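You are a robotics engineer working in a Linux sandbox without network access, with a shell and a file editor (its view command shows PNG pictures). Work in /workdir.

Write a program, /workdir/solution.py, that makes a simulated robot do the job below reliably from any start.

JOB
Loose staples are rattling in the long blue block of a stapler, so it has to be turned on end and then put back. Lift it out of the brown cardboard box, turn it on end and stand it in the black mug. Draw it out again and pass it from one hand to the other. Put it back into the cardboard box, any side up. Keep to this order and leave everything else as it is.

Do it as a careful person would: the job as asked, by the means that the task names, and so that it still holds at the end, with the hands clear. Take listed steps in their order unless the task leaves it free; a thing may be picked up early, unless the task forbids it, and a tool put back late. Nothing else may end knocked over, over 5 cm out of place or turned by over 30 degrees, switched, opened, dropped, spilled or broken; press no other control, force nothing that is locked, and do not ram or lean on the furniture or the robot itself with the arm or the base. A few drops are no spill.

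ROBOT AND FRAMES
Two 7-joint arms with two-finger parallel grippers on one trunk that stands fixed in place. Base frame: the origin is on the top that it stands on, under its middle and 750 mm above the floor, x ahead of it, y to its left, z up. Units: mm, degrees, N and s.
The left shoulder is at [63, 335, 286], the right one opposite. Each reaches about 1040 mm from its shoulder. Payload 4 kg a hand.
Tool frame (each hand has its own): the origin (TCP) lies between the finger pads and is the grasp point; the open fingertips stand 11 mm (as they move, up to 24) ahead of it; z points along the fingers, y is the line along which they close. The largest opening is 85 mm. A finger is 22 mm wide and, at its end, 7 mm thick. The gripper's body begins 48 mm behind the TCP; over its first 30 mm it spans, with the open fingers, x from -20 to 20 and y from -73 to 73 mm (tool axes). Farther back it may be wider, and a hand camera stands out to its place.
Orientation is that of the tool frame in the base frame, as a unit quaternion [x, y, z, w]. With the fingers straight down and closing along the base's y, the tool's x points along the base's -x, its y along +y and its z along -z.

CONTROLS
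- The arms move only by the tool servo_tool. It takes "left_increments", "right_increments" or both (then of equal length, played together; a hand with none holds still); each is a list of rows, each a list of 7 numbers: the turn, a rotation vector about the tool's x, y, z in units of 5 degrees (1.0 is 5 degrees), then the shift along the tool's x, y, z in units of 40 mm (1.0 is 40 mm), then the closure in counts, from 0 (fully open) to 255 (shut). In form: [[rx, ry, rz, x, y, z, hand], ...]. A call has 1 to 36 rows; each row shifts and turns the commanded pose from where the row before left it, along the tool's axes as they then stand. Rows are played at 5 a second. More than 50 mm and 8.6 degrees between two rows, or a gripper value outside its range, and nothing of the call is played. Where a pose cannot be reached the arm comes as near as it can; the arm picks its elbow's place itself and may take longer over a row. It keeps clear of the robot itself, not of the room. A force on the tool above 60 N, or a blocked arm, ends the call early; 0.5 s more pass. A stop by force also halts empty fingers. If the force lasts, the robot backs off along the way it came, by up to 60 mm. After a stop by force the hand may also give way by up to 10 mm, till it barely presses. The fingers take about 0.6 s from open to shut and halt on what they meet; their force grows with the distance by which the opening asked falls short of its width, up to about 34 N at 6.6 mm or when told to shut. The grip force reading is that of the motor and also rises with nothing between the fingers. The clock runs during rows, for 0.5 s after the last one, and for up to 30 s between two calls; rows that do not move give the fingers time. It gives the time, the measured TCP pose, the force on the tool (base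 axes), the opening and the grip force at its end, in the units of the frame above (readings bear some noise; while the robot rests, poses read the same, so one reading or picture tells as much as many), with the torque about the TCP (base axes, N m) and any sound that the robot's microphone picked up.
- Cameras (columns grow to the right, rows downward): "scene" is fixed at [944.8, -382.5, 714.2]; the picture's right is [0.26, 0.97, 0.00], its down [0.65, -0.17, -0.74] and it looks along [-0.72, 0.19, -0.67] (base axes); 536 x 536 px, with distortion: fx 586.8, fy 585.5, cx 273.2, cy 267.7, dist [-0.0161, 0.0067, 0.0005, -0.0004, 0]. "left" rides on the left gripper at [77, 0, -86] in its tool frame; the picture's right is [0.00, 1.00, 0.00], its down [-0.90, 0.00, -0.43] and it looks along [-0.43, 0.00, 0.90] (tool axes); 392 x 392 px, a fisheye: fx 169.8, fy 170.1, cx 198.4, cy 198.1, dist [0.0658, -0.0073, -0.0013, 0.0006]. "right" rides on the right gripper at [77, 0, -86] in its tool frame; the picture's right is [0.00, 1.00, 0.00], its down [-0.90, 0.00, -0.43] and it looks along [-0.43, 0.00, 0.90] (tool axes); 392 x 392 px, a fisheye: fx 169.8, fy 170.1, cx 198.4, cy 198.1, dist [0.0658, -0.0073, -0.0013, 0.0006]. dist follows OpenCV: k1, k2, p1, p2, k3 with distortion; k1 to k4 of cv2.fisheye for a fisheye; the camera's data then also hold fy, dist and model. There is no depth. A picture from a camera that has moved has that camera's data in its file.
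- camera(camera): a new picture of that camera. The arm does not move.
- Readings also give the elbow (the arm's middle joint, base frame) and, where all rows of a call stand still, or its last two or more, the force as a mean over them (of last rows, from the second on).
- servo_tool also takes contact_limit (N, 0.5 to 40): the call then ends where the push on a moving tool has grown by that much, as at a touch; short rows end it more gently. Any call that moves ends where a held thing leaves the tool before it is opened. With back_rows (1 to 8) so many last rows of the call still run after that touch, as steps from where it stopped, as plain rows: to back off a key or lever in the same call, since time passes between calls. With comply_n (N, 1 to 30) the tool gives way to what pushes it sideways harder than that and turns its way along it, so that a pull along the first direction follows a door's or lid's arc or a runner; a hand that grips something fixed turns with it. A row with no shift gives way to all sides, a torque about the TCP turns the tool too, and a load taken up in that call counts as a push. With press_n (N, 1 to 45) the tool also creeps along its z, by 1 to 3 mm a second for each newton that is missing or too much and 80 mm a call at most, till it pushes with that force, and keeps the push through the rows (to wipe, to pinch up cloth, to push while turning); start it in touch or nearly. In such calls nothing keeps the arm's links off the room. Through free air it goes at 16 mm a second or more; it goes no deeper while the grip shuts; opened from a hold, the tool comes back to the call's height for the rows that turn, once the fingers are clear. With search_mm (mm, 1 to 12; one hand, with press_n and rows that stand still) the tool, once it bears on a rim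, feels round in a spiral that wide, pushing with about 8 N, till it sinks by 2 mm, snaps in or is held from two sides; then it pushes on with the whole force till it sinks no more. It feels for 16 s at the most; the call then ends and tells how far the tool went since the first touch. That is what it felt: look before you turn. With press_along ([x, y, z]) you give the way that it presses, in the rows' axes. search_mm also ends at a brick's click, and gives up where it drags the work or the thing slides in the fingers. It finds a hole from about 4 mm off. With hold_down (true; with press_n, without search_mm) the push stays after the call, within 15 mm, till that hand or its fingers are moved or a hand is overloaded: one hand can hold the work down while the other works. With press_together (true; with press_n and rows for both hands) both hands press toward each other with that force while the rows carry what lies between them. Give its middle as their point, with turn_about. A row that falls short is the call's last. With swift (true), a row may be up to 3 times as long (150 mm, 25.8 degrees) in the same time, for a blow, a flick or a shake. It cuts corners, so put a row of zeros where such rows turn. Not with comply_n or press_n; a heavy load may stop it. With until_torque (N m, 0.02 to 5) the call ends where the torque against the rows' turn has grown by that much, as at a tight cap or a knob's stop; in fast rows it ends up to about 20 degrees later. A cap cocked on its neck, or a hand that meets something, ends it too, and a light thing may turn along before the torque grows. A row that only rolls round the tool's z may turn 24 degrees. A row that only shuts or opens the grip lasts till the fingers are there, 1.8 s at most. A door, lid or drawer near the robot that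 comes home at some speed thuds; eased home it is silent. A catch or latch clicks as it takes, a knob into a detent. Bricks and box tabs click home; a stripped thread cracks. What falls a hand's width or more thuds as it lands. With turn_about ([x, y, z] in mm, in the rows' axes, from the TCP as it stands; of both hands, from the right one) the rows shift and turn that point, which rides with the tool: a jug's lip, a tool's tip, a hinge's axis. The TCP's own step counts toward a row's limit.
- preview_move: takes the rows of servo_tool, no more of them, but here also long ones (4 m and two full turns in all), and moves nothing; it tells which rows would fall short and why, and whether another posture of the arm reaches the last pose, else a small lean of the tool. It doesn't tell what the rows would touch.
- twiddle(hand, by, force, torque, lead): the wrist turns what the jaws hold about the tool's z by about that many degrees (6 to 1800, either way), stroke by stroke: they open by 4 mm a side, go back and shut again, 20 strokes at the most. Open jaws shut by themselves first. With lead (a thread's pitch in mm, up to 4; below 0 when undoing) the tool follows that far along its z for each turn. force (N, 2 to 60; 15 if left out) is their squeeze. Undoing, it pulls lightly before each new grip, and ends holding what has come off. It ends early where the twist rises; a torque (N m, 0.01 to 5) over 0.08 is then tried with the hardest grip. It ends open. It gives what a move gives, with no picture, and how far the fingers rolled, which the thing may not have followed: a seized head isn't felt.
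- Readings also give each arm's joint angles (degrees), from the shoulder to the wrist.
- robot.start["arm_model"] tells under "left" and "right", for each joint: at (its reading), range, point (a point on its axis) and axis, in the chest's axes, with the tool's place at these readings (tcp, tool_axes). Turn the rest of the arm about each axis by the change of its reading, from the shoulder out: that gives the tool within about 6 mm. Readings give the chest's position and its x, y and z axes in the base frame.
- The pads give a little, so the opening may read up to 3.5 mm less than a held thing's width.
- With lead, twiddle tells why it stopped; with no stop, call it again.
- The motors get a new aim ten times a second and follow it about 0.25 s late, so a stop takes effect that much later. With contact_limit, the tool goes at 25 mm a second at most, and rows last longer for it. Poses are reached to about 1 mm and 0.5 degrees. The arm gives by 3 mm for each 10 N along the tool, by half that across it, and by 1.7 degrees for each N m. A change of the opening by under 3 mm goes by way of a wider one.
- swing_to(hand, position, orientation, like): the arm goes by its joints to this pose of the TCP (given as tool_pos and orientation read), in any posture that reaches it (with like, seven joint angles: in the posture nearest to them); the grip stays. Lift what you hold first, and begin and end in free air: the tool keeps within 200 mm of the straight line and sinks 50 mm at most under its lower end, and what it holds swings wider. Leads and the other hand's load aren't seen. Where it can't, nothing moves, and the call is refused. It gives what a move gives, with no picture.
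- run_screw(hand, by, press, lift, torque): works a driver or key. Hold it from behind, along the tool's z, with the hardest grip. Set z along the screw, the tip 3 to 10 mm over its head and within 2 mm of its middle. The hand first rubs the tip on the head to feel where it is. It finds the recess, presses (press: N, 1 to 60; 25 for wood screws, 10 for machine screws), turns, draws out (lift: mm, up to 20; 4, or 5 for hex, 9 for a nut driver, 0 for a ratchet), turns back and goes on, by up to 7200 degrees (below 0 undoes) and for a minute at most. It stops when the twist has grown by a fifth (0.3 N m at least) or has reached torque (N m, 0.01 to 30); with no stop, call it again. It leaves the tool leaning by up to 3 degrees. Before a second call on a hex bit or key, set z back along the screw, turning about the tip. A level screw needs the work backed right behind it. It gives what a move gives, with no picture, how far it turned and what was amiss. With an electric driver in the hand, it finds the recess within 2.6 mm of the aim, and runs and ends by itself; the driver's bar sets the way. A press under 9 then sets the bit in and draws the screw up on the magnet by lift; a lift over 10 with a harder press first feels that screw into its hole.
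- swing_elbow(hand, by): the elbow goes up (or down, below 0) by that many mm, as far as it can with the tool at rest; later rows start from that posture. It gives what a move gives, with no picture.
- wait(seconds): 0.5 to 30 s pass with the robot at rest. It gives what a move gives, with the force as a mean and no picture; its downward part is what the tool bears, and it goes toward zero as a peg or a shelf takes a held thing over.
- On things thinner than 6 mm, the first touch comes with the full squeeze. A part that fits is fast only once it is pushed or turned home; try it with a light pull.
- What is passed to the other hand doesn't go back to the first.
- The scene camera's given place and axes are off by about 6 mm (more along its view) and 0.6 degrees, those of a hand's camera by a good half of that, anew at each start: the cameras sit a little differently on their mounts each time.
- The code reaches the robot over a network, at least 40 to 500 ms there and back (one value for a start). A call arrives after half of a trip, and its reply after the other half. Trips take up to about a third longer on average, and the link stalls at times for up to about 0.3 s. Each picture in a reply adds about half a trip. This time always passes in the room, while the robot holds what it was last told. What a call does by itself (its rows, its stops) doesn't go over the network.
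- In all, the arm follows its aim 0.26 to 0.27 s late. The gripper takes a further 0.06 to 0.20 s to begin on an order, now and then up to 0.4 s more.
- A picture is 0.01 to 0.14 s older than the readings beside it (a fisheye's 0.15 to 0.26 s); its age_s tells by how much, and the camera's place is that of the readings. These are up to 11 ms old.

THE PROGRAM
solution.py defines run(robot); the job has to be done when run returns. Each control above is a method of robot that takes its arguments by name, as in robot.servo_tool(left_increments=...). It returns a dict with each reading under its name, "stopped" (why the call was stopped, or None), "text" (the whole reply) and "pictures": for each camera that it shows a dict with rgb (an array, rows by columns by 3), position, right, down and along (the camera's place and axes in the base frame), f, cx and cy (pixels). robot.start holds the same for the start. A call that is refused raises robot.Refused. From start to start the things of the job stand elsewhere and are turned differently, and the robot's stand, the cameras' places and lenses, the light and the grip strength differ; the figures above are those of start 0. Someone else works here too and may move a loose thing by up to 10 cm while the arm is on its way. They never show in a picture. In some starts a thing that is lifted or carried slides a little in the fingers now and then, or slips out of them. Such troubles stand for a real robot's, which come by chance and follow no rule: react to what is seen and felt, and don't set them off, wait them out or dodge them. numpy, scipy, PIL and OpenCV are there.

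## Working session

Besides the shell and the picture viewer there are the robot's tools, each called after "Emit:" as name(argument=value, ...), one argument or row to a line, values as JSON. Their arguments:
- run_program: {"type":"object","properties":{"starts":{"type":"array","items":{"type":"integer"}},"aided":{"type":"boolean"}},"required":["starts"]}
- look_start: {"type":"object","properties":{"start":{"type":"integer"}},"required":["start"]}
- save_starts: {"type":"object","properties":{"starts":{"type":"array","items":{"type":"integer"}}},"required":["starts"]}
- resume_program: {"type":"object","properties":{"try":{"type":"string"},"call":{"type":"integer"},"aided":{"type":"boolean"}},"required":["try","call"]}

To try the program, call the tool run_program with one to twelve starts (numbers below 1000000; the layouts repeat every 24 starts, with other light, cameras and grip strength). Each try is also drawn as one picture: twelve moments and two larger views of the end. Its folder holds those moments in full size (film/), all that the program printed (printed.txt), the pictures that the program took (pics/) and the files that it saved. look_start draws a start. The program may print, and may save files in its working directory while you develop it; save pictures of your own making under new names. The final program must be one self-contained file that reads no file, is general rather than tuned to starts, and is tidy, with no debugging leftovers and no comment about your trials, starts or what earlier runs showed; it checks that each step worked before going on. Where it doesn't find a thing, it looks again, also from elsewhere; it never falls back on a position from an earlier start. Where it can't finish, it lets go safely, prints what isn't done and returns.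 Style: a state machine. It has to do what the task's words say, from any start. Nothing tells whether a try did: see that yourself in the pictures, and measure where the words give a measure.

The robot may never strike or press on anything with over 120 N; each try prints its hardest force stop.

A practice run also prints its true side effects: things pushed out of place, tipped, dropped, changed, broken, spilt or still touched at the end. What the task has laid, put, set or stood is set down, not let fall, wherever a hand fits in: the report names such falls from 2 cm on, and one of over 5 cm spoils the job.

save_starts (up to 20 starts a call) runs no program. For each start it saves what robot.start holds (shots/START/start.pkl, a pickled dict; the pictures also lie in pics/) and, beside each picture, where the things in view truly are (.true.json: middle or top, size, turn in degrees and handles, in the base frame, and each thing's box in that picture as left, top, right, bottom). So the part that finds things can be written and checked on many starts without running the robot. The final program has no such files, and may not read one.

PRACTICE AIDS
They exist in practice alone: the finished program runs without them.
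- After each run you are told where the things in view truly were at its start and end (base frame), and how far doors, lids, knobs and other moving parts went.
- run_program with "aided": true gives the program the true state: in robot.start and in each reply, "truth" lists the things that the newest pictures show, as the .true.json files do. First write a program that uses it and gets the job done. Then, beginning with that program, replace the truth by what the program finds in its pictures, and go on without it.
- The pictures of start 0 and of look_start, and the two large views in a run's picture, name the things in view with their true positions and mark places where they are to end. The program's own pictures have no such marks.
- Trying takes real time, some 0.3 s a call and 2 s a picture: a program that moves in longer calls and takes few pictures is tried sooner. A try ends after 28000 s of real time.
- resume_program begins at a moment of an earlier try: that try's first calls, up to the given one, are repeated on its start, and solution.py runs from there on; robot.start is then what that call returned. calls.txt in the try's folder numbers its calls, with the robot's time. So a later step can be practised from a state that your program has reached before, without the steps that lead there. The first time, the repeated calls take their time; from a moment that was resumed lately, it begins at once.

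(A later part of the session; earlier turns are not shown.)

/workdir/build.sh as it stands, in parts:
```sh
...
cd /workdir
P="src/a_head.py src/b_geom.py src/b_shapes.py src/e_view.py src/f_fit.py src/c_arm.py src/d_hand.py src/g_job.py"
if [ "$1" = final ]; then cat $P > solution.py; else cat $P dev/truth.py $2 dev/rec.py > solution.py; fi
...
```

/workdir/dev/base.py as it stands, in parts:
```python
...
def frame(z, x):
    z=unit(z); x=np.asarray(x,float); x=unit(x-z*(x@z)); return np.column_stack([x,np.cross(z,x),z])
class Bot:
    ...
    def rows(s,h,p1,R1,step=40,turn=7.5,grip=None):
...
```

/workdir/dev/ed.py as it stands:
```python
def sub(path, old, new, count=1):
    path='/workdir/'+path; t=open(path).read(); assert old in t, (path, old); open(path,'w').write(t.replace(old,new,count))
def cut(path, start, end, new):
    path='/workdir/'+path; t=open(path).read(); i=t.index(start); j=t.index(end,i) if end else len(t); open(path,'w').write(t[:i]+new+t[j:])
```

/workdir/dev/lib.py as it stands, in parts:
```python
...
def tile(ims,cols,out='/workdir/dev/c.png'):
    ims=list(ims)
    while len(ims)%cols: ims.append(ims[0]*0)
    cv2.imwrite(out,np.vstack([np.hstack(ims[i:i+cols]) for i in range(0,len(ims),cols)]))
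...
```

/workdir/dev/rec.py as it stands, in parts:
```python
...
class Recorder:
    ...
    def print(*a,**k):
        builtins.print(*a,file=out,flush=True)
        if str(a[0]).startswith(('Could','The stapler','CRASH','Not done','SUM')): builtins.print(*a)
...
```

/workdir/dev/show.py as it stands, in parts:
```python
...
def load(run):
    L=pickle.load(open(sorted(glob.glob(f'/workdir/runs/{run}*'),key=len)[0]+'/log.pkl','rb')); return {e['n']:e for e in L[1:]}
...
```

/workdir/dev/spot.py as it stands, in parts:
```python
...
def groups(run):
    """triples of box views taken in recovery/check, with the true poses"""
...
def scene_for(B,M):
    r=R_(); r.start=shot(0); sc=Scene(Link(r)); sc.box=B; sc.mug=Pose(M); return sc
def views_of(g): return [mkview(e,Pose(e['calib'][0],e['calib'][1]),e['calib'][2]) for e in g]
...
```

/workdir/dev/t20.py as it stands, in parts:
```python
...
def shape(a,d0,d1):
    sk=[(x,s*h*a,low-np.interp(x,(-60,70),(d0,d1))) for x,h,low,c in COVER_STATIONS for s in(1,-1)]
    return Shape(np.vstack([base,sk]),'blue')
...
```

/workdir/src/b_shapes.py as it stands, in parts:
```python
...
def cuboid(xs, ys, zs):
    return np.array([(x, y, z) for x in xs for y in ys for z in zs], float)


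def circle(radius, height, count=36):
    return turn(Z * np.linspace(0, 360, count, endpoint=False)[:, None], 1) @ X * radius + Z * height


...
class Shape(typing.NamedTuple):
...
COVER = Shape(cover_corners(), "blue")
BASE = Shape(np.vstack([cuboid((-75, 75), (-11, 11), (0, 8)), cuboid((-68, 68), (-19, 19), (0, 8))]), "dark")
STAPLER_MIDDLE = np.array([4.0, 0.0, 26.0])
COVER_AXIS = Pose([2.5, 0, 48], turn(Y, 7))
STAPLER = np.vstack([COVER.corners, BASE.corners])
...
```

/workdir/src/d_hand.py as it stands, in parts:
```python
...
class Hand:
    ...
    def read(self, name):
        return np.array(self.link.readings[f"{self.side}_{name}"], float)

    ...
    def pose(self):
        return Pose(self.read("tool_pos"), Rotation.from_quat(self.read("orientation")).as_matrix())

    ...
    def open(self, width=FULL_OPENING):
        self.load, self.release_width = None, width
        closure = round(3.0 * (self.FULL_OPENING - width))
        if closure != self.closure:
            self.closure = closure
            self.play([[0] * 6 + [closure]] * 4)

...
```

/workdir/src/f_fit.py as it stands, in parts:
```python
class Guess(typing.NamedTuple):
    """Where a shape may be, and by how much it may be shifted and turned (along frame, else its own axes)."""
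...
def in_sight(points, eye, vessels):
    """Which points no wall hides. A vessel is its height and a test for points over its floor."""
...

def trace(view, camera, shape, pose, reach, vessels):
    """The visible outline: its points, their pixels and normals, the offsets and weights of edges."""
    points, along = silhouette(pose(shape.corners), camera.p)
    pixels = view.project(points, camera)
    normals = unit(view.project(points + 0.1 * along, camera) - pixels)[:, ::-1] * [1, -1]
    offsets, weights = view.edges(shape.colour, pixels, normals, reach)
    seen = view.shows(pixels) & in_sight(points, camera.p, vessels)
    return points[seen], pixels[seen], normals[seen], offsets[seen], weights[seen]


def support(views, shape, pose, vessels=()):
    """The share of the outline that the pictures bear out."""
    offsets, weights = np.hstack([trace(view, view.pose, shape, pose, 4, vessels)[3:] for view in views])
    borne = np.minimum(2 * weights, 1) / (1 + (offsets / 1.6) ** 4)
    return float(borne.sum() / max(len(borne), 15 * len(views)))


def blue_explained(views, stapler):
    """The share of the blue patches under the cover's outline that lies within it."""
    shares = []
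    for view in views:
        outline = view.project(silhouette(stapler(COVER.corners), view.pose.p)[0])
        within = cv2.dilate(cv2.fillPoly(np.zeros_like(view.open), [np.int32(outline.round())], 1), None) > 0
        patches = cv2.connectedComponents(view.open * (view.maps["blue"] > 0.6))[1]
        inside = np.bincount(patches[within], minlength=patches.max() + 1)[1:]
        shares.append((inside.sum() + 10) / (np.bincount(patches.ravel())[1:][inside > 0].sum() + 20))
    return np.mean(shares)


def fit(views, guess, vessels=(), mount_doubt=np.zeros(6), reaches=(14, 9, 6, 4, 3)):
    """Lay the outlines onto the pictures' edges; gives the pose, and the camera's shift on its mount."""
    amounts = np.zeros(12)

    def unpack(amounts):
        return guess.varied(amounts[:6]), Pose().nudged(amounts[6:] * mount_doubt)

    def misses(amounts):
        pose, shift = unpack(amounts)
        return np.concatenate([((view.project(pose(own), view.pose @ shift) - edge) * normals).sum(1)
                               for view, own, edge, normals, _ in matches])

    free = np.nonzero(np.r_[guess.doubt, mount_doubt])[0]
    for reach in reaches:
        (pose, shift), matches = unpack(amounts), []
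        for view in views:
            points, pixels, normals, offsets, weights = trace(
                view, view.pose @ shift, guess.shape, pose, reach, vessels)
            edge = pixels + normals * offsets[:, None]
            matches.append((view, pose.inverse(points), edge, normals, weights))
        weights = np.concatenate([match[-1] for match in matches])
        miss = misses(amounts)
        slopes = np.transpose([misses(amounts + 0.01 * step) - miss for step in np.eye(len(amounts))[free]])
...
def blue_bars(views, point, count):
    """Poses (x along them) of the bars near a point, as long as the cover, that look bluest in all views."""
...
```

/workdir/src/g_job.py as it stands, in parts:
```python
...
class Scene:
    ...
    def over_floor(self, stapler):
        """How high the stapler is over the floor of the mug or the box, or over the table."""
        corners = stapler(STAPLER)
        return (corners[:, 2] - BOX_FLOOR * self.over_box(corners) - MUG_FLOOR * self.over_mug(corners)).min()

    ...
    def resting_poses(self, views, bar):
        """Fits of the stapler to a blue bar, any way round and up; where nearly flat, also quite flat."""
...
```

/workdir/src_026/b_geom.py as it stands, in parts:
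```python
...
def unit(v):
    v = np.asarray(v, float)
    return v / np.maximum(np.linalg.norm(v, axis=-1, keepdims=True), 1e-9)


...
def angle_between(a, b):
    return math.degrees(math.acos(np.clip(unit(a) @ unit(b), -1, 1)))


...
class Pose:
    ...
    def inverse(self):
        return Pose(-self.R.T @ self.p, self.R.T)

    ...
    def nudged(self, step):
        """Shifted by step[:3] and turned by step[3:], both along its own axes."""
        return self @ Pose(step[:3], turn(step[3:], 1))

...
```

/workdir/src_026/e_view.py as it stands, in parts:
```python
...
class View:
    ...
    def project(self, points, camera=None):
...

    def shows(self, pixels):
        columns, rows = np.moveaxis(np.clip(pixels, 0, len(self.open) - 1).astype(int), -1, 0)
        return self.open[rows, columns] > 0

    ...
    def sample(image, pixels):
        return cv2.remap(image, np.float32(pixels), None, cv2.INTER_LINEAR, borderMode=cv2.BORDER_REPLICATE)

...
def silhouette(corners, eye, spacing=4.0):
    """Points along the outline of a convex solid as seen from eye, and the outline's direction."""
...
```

View /tmp/b.png

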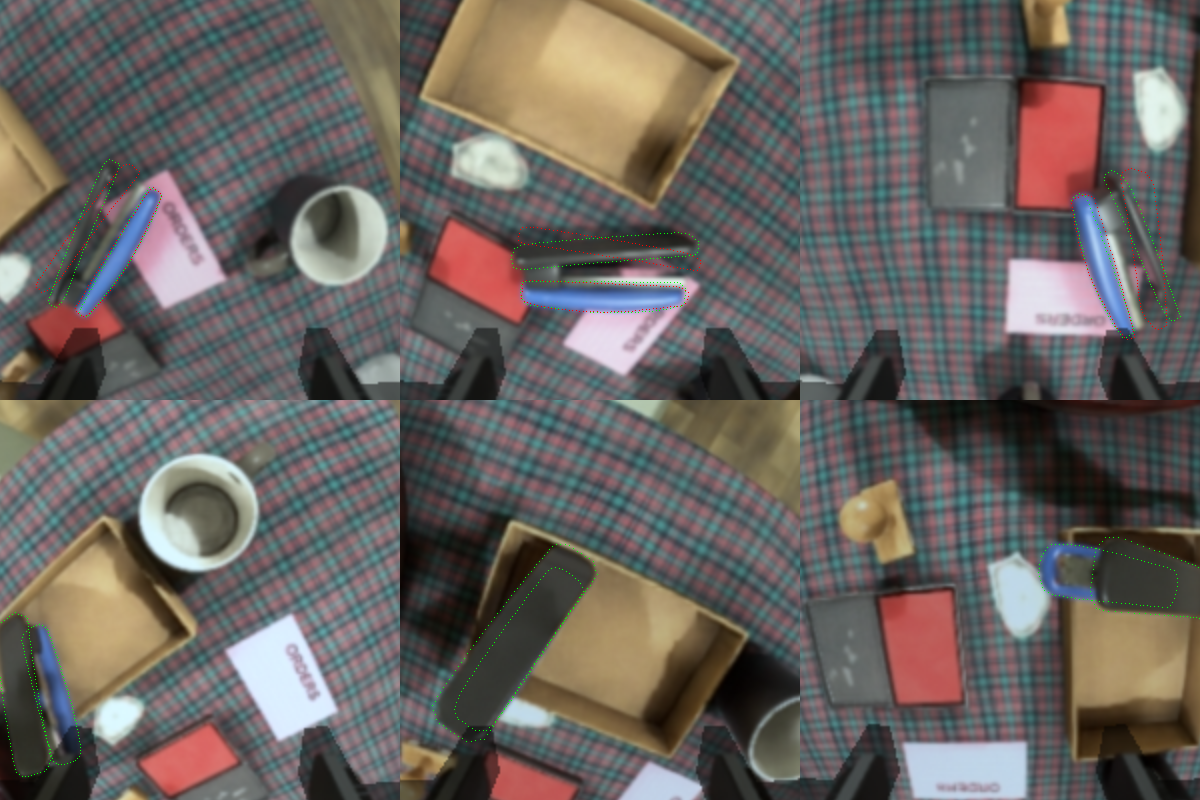

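```bash
cd /workdir && cp -r src src_030 && cat > dev/t23.py <<'EOF'
__name__='x'
exec(open('/workdir/dev/spot.py').read())
out=[]
for run in sorted(sum((glob.glob('/workdir/runs/'+a) for a in ('027*','028*','029*','030*')),[])):
    for g,S,B,M in groups(run):
        if np.linalg.norm(np.mean([e['state'][e['cam']+'_tool_pos'][:2] for e in g],0)-S.p[:2])>130: continue
        out.append((run.split('/')[-1],g,S,B,M))
pickle.dump([(r,g,(S.p,S.R),(B.p,B.R),M) for r,g,S,B,M in out],open('/workdir/dev/spotset.pkl','wb'))
print(len(out))
for r,g,S,B,M in out:
    if S.R[2,2]<.5:
        sc=scene_for(B,M); V=views_of(g); C=S@COVER_AXIS
        print(r,g[0]['n'],S.R[2],'cov',round(support(V,COVER,S,sc.vessels),2),'base',round(support(V,BASE,S,sc.vessels),2),[(C.inverse(b.p).round(),round(min(angle_between(b.R[:,0],C.R[:,0]),angle_between(-b.R[:,0],C.R[:,0])))) for b in blue_bars(V,S.p,2)])
EOF
python3 dev/t23.py
```

```text
58
027_start1022 44 [-0.59  0.81 -0.05] cov 0.66 base 0.51 [(array([-2.,  3., -6.]), 6), (array([ 21., -59., -33.]), 38)]
027_start1022 67 [-0.6   0.8  -0.03] cov 0.65 base 0.51 [(array([-0., 11., -5.]), 2), (array([-71.,   3.,  -9.]), 11)]
027_start1022 89 [-0.54  0.84 -0.05] cov 0.67 base 0.47 [(array([-1.,  7., -6.]), 6), (array([-72.,   5.,  -7.]), 12)]
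027_start1022 112 [-0.54  0.84 -0.02] cov 0.72 base 0.5 [(array([ 1.,  8., -6.]), 1), (array([-68.,  -7.,  -8.]), 22)]
027_start1022 133 [-0.47  0.88 -0.04] cov 0.7 base 0.46 [(array([-1.,  5., -6.]), 6), (array([-71.,  -5.,  -6.]), 17)]
027_start1028 64 [-0.99  0.03  0.12] cov 0.59 base 0.23 [(array([-11.,  -6.,   3.]), 7), (array([-76.,  37., -24.]), 64)]
029_start14 45 [ 0.   -1.   -0.02] cov 0.82 base 0.57 [(array([ 5., -8., -4.]), 10), (array([72., 16.,  0.]), 21)]
030_start11 45 [ 0.14 -0.99 -0.03] cov 0.74 base 0.34 [(array([-1., -9., -5.]), 4), (array([67.,  6.,  1.]), 26)]
030_start11 51 [ 0.14 -0.99 -0.03] cov 0.84 base 0.28 [(array([-1., -9., -5.]), 8), (array([67.,  6.,  1.]), 20)]
030_start11 69 [ 0.13 -0.99 -0.03] cov 0.69 base 0.39 [(array([  0., -10.,  -5.]), 3), (array([70., -7., -1.]), 21)]
030_start11 75 [ 0.13 -0.99 -0.03] cov 0.83 base 0.29 [(array([  0., -10.,  -5.]), 3), (array([69.,  5., -1.]), 20)]
030_start13 46 [-0.    1.   -0.02] cov 0.64 base 0.43 [(array([-2.,  8., -5.]), 2), (array([68.,  2.,  0.]), 10)]
030_start16 118 [-1.    0.02  0.  ] cov 0.56 base 0.44 [(array([ -9., -10.,  -7.]), 2), (array([-81.,  -2.,  -9.]), 17)]
030_start18 73 [-0.59  0.08 -0.8 ] cov 0.35 base 0.57 [(array([ -32., -164.,  -77.]), 79), (array([ -28., -110., -122.]), 88)]
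030_start18 79 [-0.59  0.08 -0.8 ] cov 0.48 base 0.55 [(array([-6., 13., -6.]), 2), (array([ -21., -166.,  -70.]), 79)]
030_start18 103 [-0.59  0.08 -0.8 ] cov 0.39 base 0.54 [(array([ -23., -166.,  -75.]), 79), (array([ -28., -110., -122.]), 88)]
030_start18 109 [-0.59  0.08 -0.8 ] cov 0.48 base 0.63 [(array([-7., -5., 20.]), 2), (array([-79., -24., -51.]), 27)]
030_start18 115 [-0.59  0.08 -0.8 ] cov 0.35 base 0.57 [(array([ -19., -172.,  -78.]), 89), (array([ -24., -117., -125.]), 79)]
030_start18 139 [-0.58  0.09 -0.81] cov 0.36 base 0.54 [(array([ -25., -172.,  -71.]), 85), (array([ -32., -116., -116.]), 86)]
030_start18 145 [-0.58  0.09 -0.81] cov 0.46 base 0.59 [(array([-21.,  -6.,  34.]), 12), (array([-75., -21., -41.]), 26)]
030_start18 151 [-0.58  0.09 -0.81] cov 0.33 base 0.54 [(array([ -25., -154.,  -90.]), 87), (array([ -23., -209.,  -41.]), 80)]
030_start18 174 [-0.58  0.09 -0.81] cov 0.3 base 0.54 [(array([ -25., -154.,  -90.]), 87), (array([ -23., -209.,  -41.]), 80)]
030_start18 180 [-0.58  0.09 -0.81] cov 0.44 base 0.59 [(array([-11.,  -9.,  28.]), 3), (array([ -36., -182.,  -86.]), 82)]
030_start18 186 [-0.58  0.09 -0.81] cov 0.33 base 0.53 [(array([ -25., -154.,  -90.]), 87), (array([ -23., -209.,  -41.]), 80)]
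030_start18 210 [-0.58  0.09 -0.81] cov 0.38 base 0.51 [(array([ -11., -161.,  -91.]), 88), (array([ -11., -211.,  -41.]), 81)]
030_start18 216 [-0.58  0.09 -0.81] cov 0.46 base 0.61 [(array([-5., -6., 25.]), 1), (array([-74., -24., -56.]), 27)]
030_start18 222 [-0.58  0.09 -0.81] cov 0.38 base 0.53 [(array([ -14., -167.,  -83.]), 84), (array([ -23., -110., -127.]), 87)]
030_start18 248 [-0.52  0.36 -0.77] cov 0.52 base 0.43 [(array([-1.,  9., -1.]), 5), (array([  -8., -147., -116.]), 81)]
030_start18 273 [-0.44  0.89  0.14] cov 0.87 base 0.23 [(array([ 1.,  0., -2.]), 0), (array([  81.,   90., -165.]), 75)]
030_start4 49 [-0.46 -0.84  0.28] cov 0.79 base 0.63 [(array([ 2., -8., -7.]), 6), (array([ -2.,  59., -31.]), 24)]
030_start9 45 [-0.45 -0.89  0.07] cov 0.66 base 0.53 [(array([-3., -8., -5.]), 9), (array([-73.,   0.,  -5.]), 20)]
```

```bash
cd /workdir && cat > dev/t24.py <<'EOF'
__name__='x'
exec(open('/workdir/dev/spot.py').read())
D=pickle.load(open('/workdir/dev/spotset.pkl','rb'))
ims=[]; seen=set()
for r,g,S,B,M in D:
    S=Pose(*S)
    if S.R[2,2]<.5 and (r,round(S.R[2,2],0)) not in seen:
        seen.add((r,round(S.R[2,2],0)))
        V=views_of(g)
        for v in V:
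            c=v.project(S(STAPLER_MIDDLE)); k=3
            im=np.clip(v.rgb*1.3,0,255).astype(np.uint8)[...,::-1]
            M_=np.float32([[k,0,150-k*c[0]],[0,k,150-k*c[1]]]); im=cv2.warpAffine(im,M_,(300,300),flags=cv2.INTER_CUBIC)
            for p in v.project(S(cuboid(np.linspace(-65,65,14),[0],[4]))): cv2.circle(im,tuple(int(x) for x in (k*(p-c)+150).round()),1,(0,255,0),-1)
            ims.append(im)
print(len(ims)); tile(ims[:24],6,'/tmp/a.png')
EOF
python3 dev/t24.py
```

```text
30
```

View /tmp/a.png

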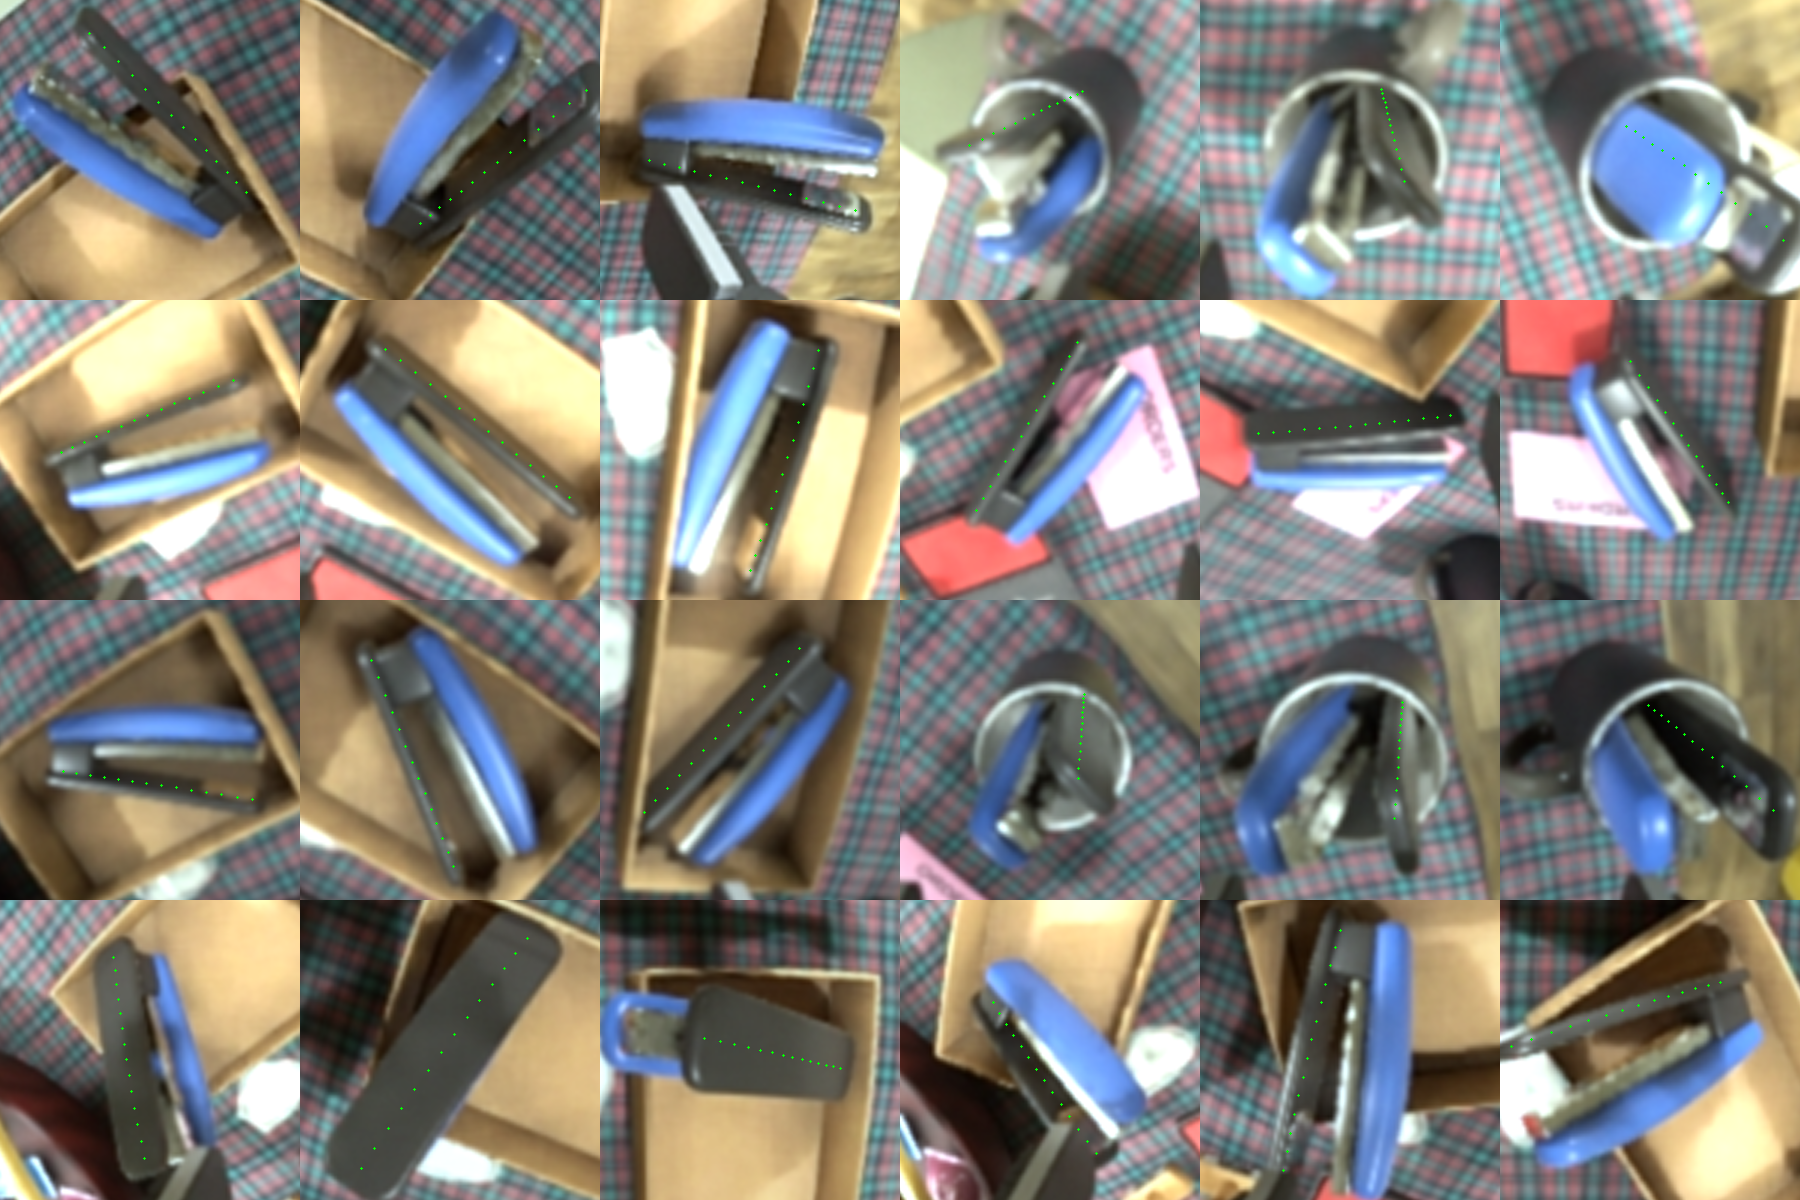

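```bash
cd /workdir && cat > dev/t25.py <<'EOF'
__name__='x'
exec(open('/workdir/dev/spot.py').read())
D=pickle.load(open('/workdir/dev/spotset.pkl','rb'))
def grey(v):
    top=v.rgb.max(2); ch=(top-v.rgb.min(2))/(top+25)
    return np.clip(1.4-cv2.GaussianBlur(ch,(0,0),1.0)/0.13,0,1)*np.clip((150-top)/50,0,1)
ims=[]; seen=set()
for r,g,S,B,M in D:
    S=Pose(*S)
    if S.R[2,2]<.5 and (r,round(S.R[2,2],0)) not in seen:
        seen.add((r,round(S.R[2,2],0)))
        V=views_of(g)
        for v in V:
            c=v.project(S(STAPLER_MIDDLE)); k=2
            im=cv2.cvtColor((grey(v)*255).astype(np.uint8),cv2.COLOR_GRAY2BGR)
            M_=np.float32([[k,0,100-k*c[0]],[0,k,100-k*c[1]]]); im=cv2.warpAffine(im,M_,(200,200),flags=cv2.INTER_LINEAR)
            for p in v.project(silhouette(S(BASE.corners),v.pose.p,6)[0]): cv2.circle(im,tuple(int(x) for x in (k*(p-c)+100).round()),0,(0,0,255),-1)
            ims.append(im)
tile(ims[:30],6,'/tmp/a.png')
EOF
python3 dev/t25.py
```

```text
(no output)
```

View /tmp/a.png

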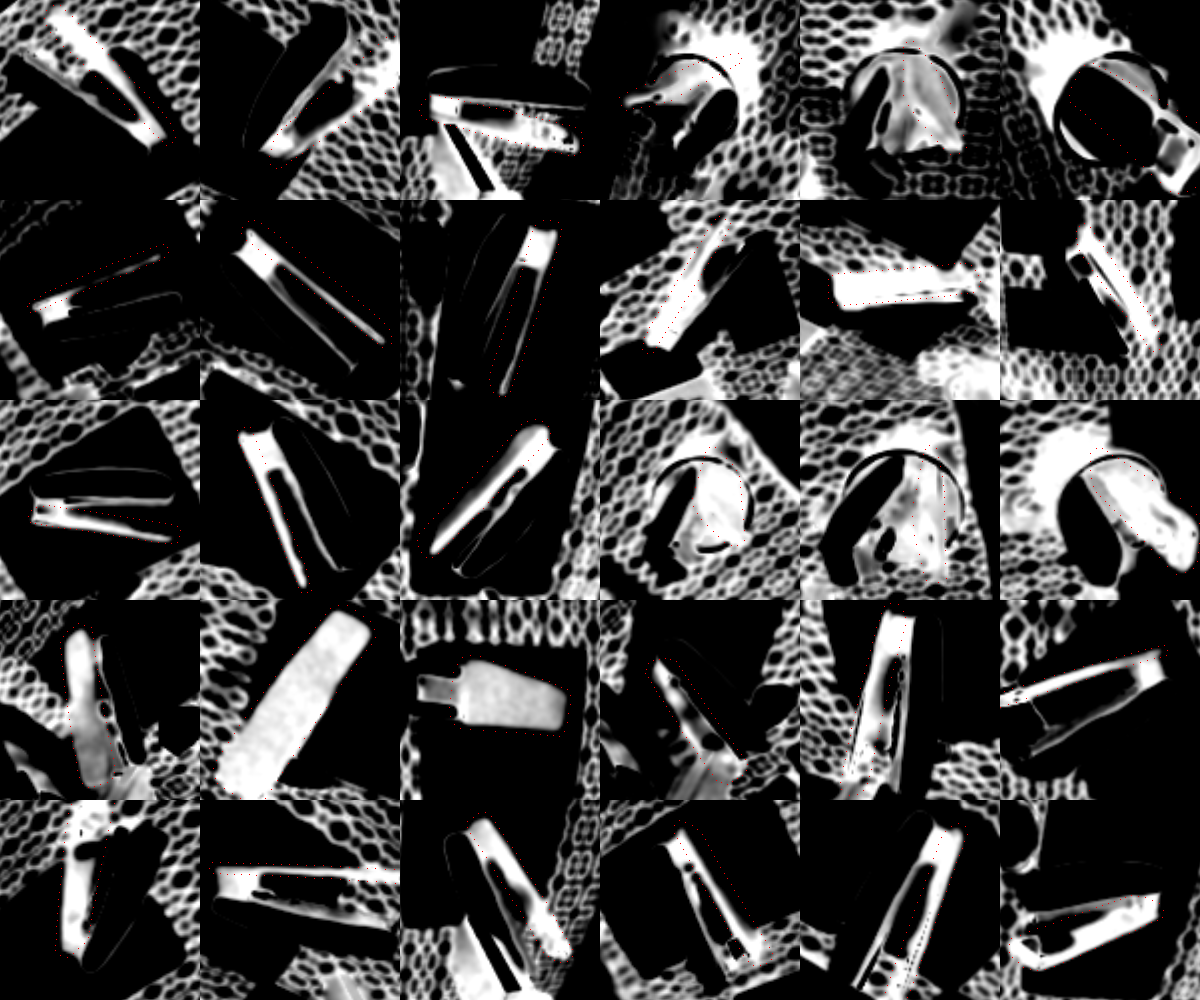

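```bash
cd /workdir && cat > /tmp/e.py <<'EOF'
exec(open('/workdir/dev/ed.py').read())
sub('src/f_fit.py','''def trace(view,''','''def behind_base(points, eye):
    """Which points of the cover the base plate hides from the eye, all in the stapler's frame."""
    crossing = points + (eye - points) * points[:, 2:] / np.maximum(points[:, 2:] - eye[2], 1)
    return (eye[2] < 0) & (np.abs(crossing[:, :2]) < BASE.corners.max(axis=0)[:2] + 2).all(axis=1)


def trace(view,''')
sub('src/f_fit.py','''    seen = view.shows(pixels) & in_sight(points, camera.p, vessels)
''','''    seen = view.shows(pixels) & in_sight(points, camera.p, vessels)
    if shape is COVER:
        seen &= ~behind_base(pose.inverse(points), pose.inverse(camera.p))
''')
cut('src/f_fit.py','def blue_explained','''

def fit(''','''def blue_explained(views, stapler):
    """The share of the blue patches at the stapler's place that lies where its cover should show."""
    shares = []
    for view in views:
        cover, base = (view.area(stapler(shape.corners)) for shape in (COVER, BASE))
        within = cv2.dilate(cover, None) > 0
        patches = cv2.connectedComponents(view.open * (view.maps["blue"] > 0.6))[1]
        touched = np.isin(patches, np.setdiff1d(patches[within], 0))
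        if stapler.inverse(view.pose.p)[2] < 0:
            within &= cv2.erode(base, None) == 0
        shares.append(((touched & within).sum() + 10) / (touched.sum() + 20))
    return np.mean(shares)
''')
sub('src/e_view.py','''    def shows(self, pixels):''','''    def area(self, corners):
        """The mask of what a convex solid covers."""
        outline = self.project(silhouette(corners, self.pose.p)[0])
        return cv2.fillPoly(np.zeros_like(self.open), [np.int32(outline.round())], 1)

    def shows(self, pixels):''')
sub('src/f_fit.py','''        for view in views:
            points, pixels, normals, offsets, weights = trace(
                view, view.pose @ shift, guess.shape, pose, reach, vessels)
''','''        for view, shape in itertools.product(views, shapes):
            points, pixels, normals, offsets, weights = trace(
                view, view.pose @ shift, shape, pose, reach, vessels)
''')
sub('src/f_fit.py','''    free = np.nonzero(np.r_[guess.doubt, mount_doubt])[0]
''','''    free = np.nonzero(np.r_[guess.doubt, mount_doubt])[0]
    shapes = [COVER, BASE] if guess.shape is COVER and guess.pose.R[2, 2] < BOTH else [guess.shape]
''')
EOF
python3 /tmp/e.py; cat > dev/t26.py <<'EOF'
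__name__='x'
exec(open('/workdir/dev/spot.py').read())
cv2.setNumThreads(1)
BOTH=float(sys.argv[1])
D=pickle.load(open('/workdir/dev/spotset.pkl','rb')); out=[]
for r,g,S,B,M in D:
    S=Pose(*S); B=Pose(*B)
    if S.R[2,2]>.7 and len(out)%4: out.append(None); continue
    sc=scene_for(B,M); V=views_of(g)
    bar=next(blue_bars(V,S.p,1),None)
    out.append([(s,p.p,p.R) for s,p in sc.resting_poses(V,bar)] if bar else None)
pickle.dump(out,open(f'/tmp/cand{sys.argv[1]}.pkl','wb'))
EOF
export OMP_NUM_THREADS=1 OPENBLAS_NUM_THREADS=1; (python3 dev/t26.py -0.3 & python3 dev/t26.py 0.5; wait); cat > dev/t27.py <<'EOF'
__name__='x'
exec(open('/workdir/dev/spot.py').read())
D=pickle.load(open('/workdir/dev/spotset.pkl','rb'))
def plain(V,pose,ves):
    got=[]
    for v in V:
        pts=pose(cuboid(np.arange(-69,70,3.),[0],[4])); px=v.project(pts); c=v.sample(v.rgb,px[None])[0]
        vis=v.shows(px)&in_sight(pts,v.pose.p,ves)&(v.sample(v.maps['blue'],px[None])[0]<.5)
        got+=list(((c.max(1)<105)[1:]&(np.abs(np.diff(c,axis=0)).max(1)<7))[vis[1:]])
    return (sum(got)+5)/(len(got)+10)
F={}
for k in ('-0.3','0.5'):
    C=pickle.load(open(f'/tmp/cand{k}.pkl','rb')); F[k]=[]
    for (r,g,S,B,M),c in zip(D,C):
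        if not c: continue
        S=Pose(*S); sc=scene_for(Pose(*B),M); V=views_of(g); rows=[]
        for s,p,R in c:
            P=Pose(p,R); rows.append([np.linalg.norm(P(STAPLER)-S(STAPLER),axis=1).max(),s,support(V,BASE,P,sc.vessels),plain(V,P,sc.vessels),max(0,abs(sc.over_floor(P))-3)])
        F[k].append((r,g[0]['n'],S.R[2,2],np.array(rows)))
pickle.dump(F,open('/tmp/F.pkl','wb'))
for a,b in zip(F['-0.3'],F['0.5']):
    def f(x):
        x=x[3]; sc=x[:,1]+.4*x[:,2]+.3*x[:,3]-.01*x[:,4]; good=x[:,0]<20
        g=x[good][sc[good].argmax()] if good.any() else None; w=x[~good][sc[~good].argmax()]
        return (f'e{g[0]:3.0f} {g[1]:.2f} {g[2]:.2f} {g[3]:.2f} {g[4]:2.0f}' if g is not None else ' '*22)+f' | e{w[0]:3.0f} {w[1]:.2f} {w[2]:.2f} {w[3]:.2f} {w[4]:2.0f}'
    print(a[0][-7:],f'{a[1]:3d} {a[2]:5.2f}',f(a),'||',f(b))
EOF
python3 dev/t27.py
```

```text
art1022  44 -0.05 e  5 0.77 0.52 0.77  0 | e 35 0.80 0.38 0.76  0 || e  5 0.77 0.52 0.77  0 | e 35 0.80 0.38 0.76  0
art1022  67 -0.03 e  4 0.77 0.56 0.77  0 | e 35 0.79 0.39 0.75  0 || e  4 0.76 0.60 0.76  0 | e 35 0.79 0.39 0.75  0
art1022  89 -0.05 e  6 0.80 0.58 0.74  0 | e 34 0.83 0.32 0.60  0 || e  6 0.79 0.57 0.74  0 | e 34 0.83 0.32 0.60  0
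art1022 112 -0.02 e  5 0.79 0.57 0.73  0 | e 34 0.80 0.35 0.63  0 || e  5 0.79 0.60 0.75  0 | e 34 0.80 0.35 0.63  0
art1022 133 -0.04 e  6 0.80 0.53 0.74  0 | e 35 0.83 0.40 0.69  0 || e  6 0.81 0.56 0.71  0 | e 35 0.83 0.40 0.69  0
art1028  64  0.12 e  9 0.65 0.25 0.81  0 | e155 0.68 0.15 0.54  0 ||                        | e157 0.58 0.22 0.53  1
_start0  95  0.92 e  5 0.91 0.18 0.28  0 | e159 0.91 0.20 0.30  8 || e  5 0.91 0.18 0.28  0 | e159 0.91 0.20 0.30  8
_start3  72  0.94 e  3 0.92 0.29 0.35  0 | e156 0.90 0.29 0.62 14 || e  3 0.92 0.29 0.35  0 | e156 0.90 0.29 0.62 14
_start8  66  1.00 e  1 0.95 0.49 0.62  0 | e157 0.88 0.39 0.74 15 || e  1 0.95 0.49 0.62  0 | e157 0.88 0.39 0.74 15
start10  91  0.90 e  6 0.90 0.19 0.61  0 | e157 0.89 0.13 0.77 10 || e  6 0.90 0.19 0.61  0 | e157 0.89 0.13 0.77 10
start14  45 -0.02 e  2 0.83 0.59 0.82  0 | e161 0.72 0.46 0.26  0 || e  3 0.79 0.64 0.83  0 | e161 0.72 0.46 0.26  0
_start5  47  0.94 e  3 0.91 0.25 0.61  0 | e156 0.90 0.31 0.69 12 || e  3 0.91 0.25 0.61  0 | e156 0.90 0.31 0.69 12
start11  45 -0.03 e 17 0.77 0.46 0.94 12 | e 20 0.66 0.29 0.94  0 || e 15 0.76 0.54 0.95  1 | e 20 0.66 0.29 0.94  0
start11  51 -0.03 e  9 0.87 0.26 0.83  5 | e157 0.87 0.22 0.45  0 || e  9 0.87 0.26 0.84  5 | e157 0.87 0.22 0.45  0
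start11  69 -0.03                        | e 22 0.77 0.43 0.93 15 || e 15 0.76 0.55 0.96  1 | e 26 0.79 0.31 0.93 17
start11  75 -0.03 e  8 0.85 0.28 0.85  3 | e156 0.85 0.21 0.51  0 || e  8 0.85 0.28 0.84  4 | e156 0.85 0.21 0.51  0
start13  46 -0.02 e  4 0.76 0.34 0.92  0 | e156 0.72 0.28 0.72  0 || e  4 0.74 0.38 0.89  0 | e156 0.72 0.29 0.73  0
start16  72  0.91 e  3 0.89 0.26 0.74  0 | e155 0.89 0.15 0.71 13 || e  3 0.89 0.26 0.74  0 | e155 0.89 0.14 0.74 13
start16 118  0.00 e 10 0.61 0.32 0.87  0 | e158 0.63 0.23 0.62  1 || e  5 0.56 0.48 0.75  0 | e 39 0.48 0.24 0.73  0
start18  73 -0.80                        | e242 0.27 0.28 0.55 32 ||                        | e230 0.21 0.22 0.61 22
start18  79 -0.80 e  3 0.69 0.59 0.96  0 | e153 0.52 0.61 0.95 10 || e  3 0.69 0.59 0.96  0 | e153 0.52 0.61 0.95 10
start18 103 -0.80                        | e232 0.18 0.13 0.62 15 ||                        | e231 0.19 0.23 0.58 20
start18 109 -0.80 e  2 0.75 0.65 0.97  0 | e155 0.64 0.49 0.92  5 || e  2 0.75 0.65 0.97  0 | e155 0.64 0.49 0.92  5
start18 115 -0.80                        | e246 0.24 0.29 0.54 21 ||                        | e246 0.24 0.29 0.54 21
start18 139 -0.81                        | e248 0.18 0.30 0.59 13 ||                        | e237 0.21 0.18 0.45  7
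start18 145 -0.81                        | e145 0.27 0.07 0.26  0 ||                        | e205 0.22 0.26 0.58  0
start18 151 -0.81                        | e233 0.24 0.30 0.56 34 ||                        | e233 0.24 0.30 0.56 34
start18 174 -0.81                        | e233 0.24 0.30 0.51 35 ||                        | e233 0.24 0.30 0.51 35
start18 180 -0.81                        | e186 0.42 0.18 0.68 35 ||                        | e187 0.19 0.28 0.60  0
start18 186 -0.81                        | e219 0.22 0.15 0.53 29 ||                        | e232 0.24 0.28 0.49 37
start18 210 -0.81                        | e235 0.25 0.28 0.50 28 ||                        | e235 0.25 0.28 0.50 28
start18 216 -0.81 e  2 0.73 0.64 0.96  0 | e156 0.58 0.56 0.90  4 || e  2 0.73 0.64 0.96  0 | e156 0.58 0.56 0.90  4
start18 222 -0.81                        | e242 0.18 0.31 0.60 19 ||                        | e242 0.18 0.31 0.60 19
start18 248 -0.77 e  6 0.69 0.47 0.94  0 | e154 0.70 0.36 0.93 11 || e  6 0.69 0.47 0.94  0 | e154 0.70 0.36 0.93 11
start18 273  0.14 e  5 0.89 0.23 0.82  0 | e157 0.85 0.23 0.72  0 || e  5 0.89 0.23 0.82  0 | e157 0.86 0.23 0.69  0
start20  76  0.87 e  4 0.86 0.34 0.49  0 | e157 0.85 0.29 0.60  9 || e  4 0.86 0.34 0.49  0 | e157 0.85 0.29 0.60  9
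_start4  49  0.28 e  4 0.85 0.52 0.85  0 | e155 0.86 0.25 0.53  1 || e  4 0.85 0.52 0.85  0 | e155 0.85 0.25 0.54  2
_start6  71  0.78 e  7 0.89 0.23 0.68  0 | e156 0.92 0.23 0.38  9 || e  7 0.89 0.23 0.68  0 | e158 0.87 0.14 0.87  7
_start9  45  0.07 e  8 0.70 0.47 0.74  0 | e 22 0.63 0.53 0.75  3 || e  5 0.70 0.54 0.75  0 | e 22 0.63 0.53 0.75  3
```

```bash
cd /workdir && cat > /tmp/e.py <<'EOF'
exec(open('/workdir/dev/ed.py').read())
sub('src/f_fit.py','''    shapes = [COVER, BASE] if guess.shape is COVER and guess.pose.R[2, 2] < BOTH else [guess.shape]
''','')
sub('src/f_fit.py','''        for view, shape in itertools.product(views, shapes):
''','''        for view, shape in outlines(views, guess.shape, guess.pose):
''')
sub('src/f_fit.py','''def trace(view,''','''def outlines(views, shape, pose):
    """Which shape to trace in which picture: of a stapler seen from underneath, also the base."""
    return [(view, shape) for view in views] + [
        (view, BASE) for view in views if shape is COVER and unit(pose.inverse(view.pose.p))[2] < -0.5]


def trace(view,''')
sub('src/f_fit.py','''    offsets, weights = np.hstack([trace(view, view.pose, shape, pose, 4, vessels)[3:] for view in views])
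''','''    offsets, weights = np.hstack([trace(view, view.pose, part, pose, 4, vessels)[3:]
                                  for view, part in outlines(views, shape, pose)])
''')
EOF
python3 /tmp/e.py; cat > dev/t28.py <<'EOF'
__name__='x'
exec(open('/workdir/dev/spot.py').read())
D=pickle.load(open('/workdir/dev/spotset.pkl','rb'))
rng=np.random.default_rng(0)
for name,f in dict(plain=lambda t:-np.log(t+12),c3=lambda t:-np.log(cv2.morphologyEx(t,cv2.MORPH_CLOSE,np.ones((3,3)))+12),c5=lambda t:-np.log(cv2.morphologyEx(t,cv2.MORPH_CLOSE,np.ones((5,5)))+12),c5g=lambda t:-1.5*np.log(cv2.morphologyEx(t,cv2.MORPH_CLOSE,np.ones((5,5)))+12),c5g2=lambda t:-2*np.log(cv2.morphologyEx(t,cv2.MORPH_CLOSE,np.ones((5,5)))+12)).items():
    res={'up':[],'side':[]}
    for r,g,S,B,M in D:
        S=Pose(*S)
        if S.R[2,2]>.5: continue
        sc=scene_for(Pose(*B),M); V=views_of(g)
        for v in V:
            v.maps['dark']=f(v.rgb.max(2))
            P=fit([v],Guess(BASE,S,(2,2,2,1,1,1)),sc.vessels,reaches=(3,))[0]
            res['up' if S.R[2,2]<-.5 else 'side'].append([support([v],BASE,P,sc.vessels),support([v],BASE,fit([v],Guess(BASE,S.nudged(np.r_[rng.normal(size=3)*20,rng.normal(size=3)*15]),(2,2,2,1,1,1)),sc.vessels,reaches=(3,))[0],sc.vessels)])
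    print(name,*[(k,np.percentile(np.array(x)[:,0],[10,50]),np.percentile(np.array(x)[:,1],[50,90])) for k,x in res.items()])
EOF
python3 dev/t28.py
```

```text
plain ('up', array([0.49, 0.58]), array([0.15, 0.3 ])) ('side', array([0.26, 0.51]), array([0.25, 0.36]))
c3 ('up', array([0.48, 0.58]), array([0.13, 0.3 ])) ('side', array([0.2 , 0.47]), array([0.17, 0.32]))
c5 ('up', array([0.47, 0.56]), array([0.12, 0.24])) ('side', array([0.17, 0.43]), array([0.14, 0.3 ]))
c5g ('up', array([0.46, 0.58]), array([0.13, 0.25])) ('side', array([0.21, 0.46]), array([0.19, 0.39]))
c5g2 ('up', array([0.46, 0.6 ]), array([0.2 , 0.31])) ('side', array([0.26, 0.47]), array([0.21, 0.37]))
```

```bash
cd /workdir && cat > dev/t29.py <<'EOF'
__name__='x'
exec(open('/workdir/dev/spot.py').read())
D=pickle.load(open('/workdir/dev/spotset.pkl','rb'))
data=[]
for r,g,S,B,M in D:
    S=Pose(*S)
    if S.R[2,2]<.5 and abs(S.R[2,0])<.9 and (S.R[2,2]>-.5 or g[0]['n'] in(73,79,109,145,248)):
        data.append((views_of(g),S,scene_for(Pose(*B),M).vessels))
def shape(p):
    x0,x1,w0,w1,c,d,z0,z1=p
    return Shape(np.array([(x,s*w,z) for x,w in((x0,w0-d),(x0+c,w0),(x1-c,w1),(x1,w1-d)) for s in(1,-1) for z in(z0,z1)]),'dark')
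def score(p):
    sh=shape(p); return np.mean([support(V,sh,fit(V,Guess(sh,S,(.7,.7,.7,.3,.3,.3)),ves,reaches=(3,))[0],ves) for V,S,ves in data])
p=np.array([-75,75,19,19,7,8,0,8.]); best=score(p); print(len(data),best)
for step in (2,1,1,.5):
    for i in range(8):
        for s in (step,-step):
            while True:
                q=p.copy(); q[i]+=s; v=score(q)
                if v>best+.001: p,best=q,v
                else: break
    print(p,best)
sh=shape(p)
print([round(support(V,sh,fit(V,Guess(sh,S,(2,2,2,1,1,1)),ves,reaches=(3,))[0],ves),2) for V,S,ves in data])
ims=[]
for V,S,ves in data:
    if S.R[2,2]<-.5 and len(ims)<6:
        for v in V:
            c=v.project(S([0,0,4])); k=3
            im=np.clip(v.rgb*1.5,0,255).astype(np.uint8)[...,::-1]
            im=cv2.warpAffine(im,np.float32([[k,0,200-k*c[0]],[0,k,200-k*c[1]]]),(400,400),flags=cv2.INTER_CUBIC)
            pts,px,n,off,w=trace(v,v.pose,sh,S,4,ves)
            for a,b,ww in zip(px,px+n*off[:,None],w):
                cv2.circle(im,tuple(int(x) for x in (k*(a-c)+200).round()),1,(0,255,0),-1); cv2.circle(im,tuple(int(x) for x in (k*(b-c)+200).round()),1,(0,0,255) if ww>.2 else (255,0,0),-1)
            ims.append(im)
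tile(ims,3,'/tmp/a.png')
EOF
python3 dev/t29.py
```

```text
19 0.478700669500533
[-73.  75.  17.  19.   7.   8.   0.   8.] 0.500352316036541
[-73.  75.  17.  19.   7.   8.   0.   7.] 0.503466389437411
[-74.  75.  17.  19.   7.   8.   0.   7.] 0.5055467835104086
[-74.  75.  17.  19.   7.   8.   0.   7.] 0.5055467835104086
[0.63, 0.67, 0.63, 0.63, 0.55, 0.62, 0.32, 0.28, 0.36, 0.29, 0.44, 0.58, 0.61, 0.62, 0.6, 0.44, 0.28, 0.64, 0.61]
```

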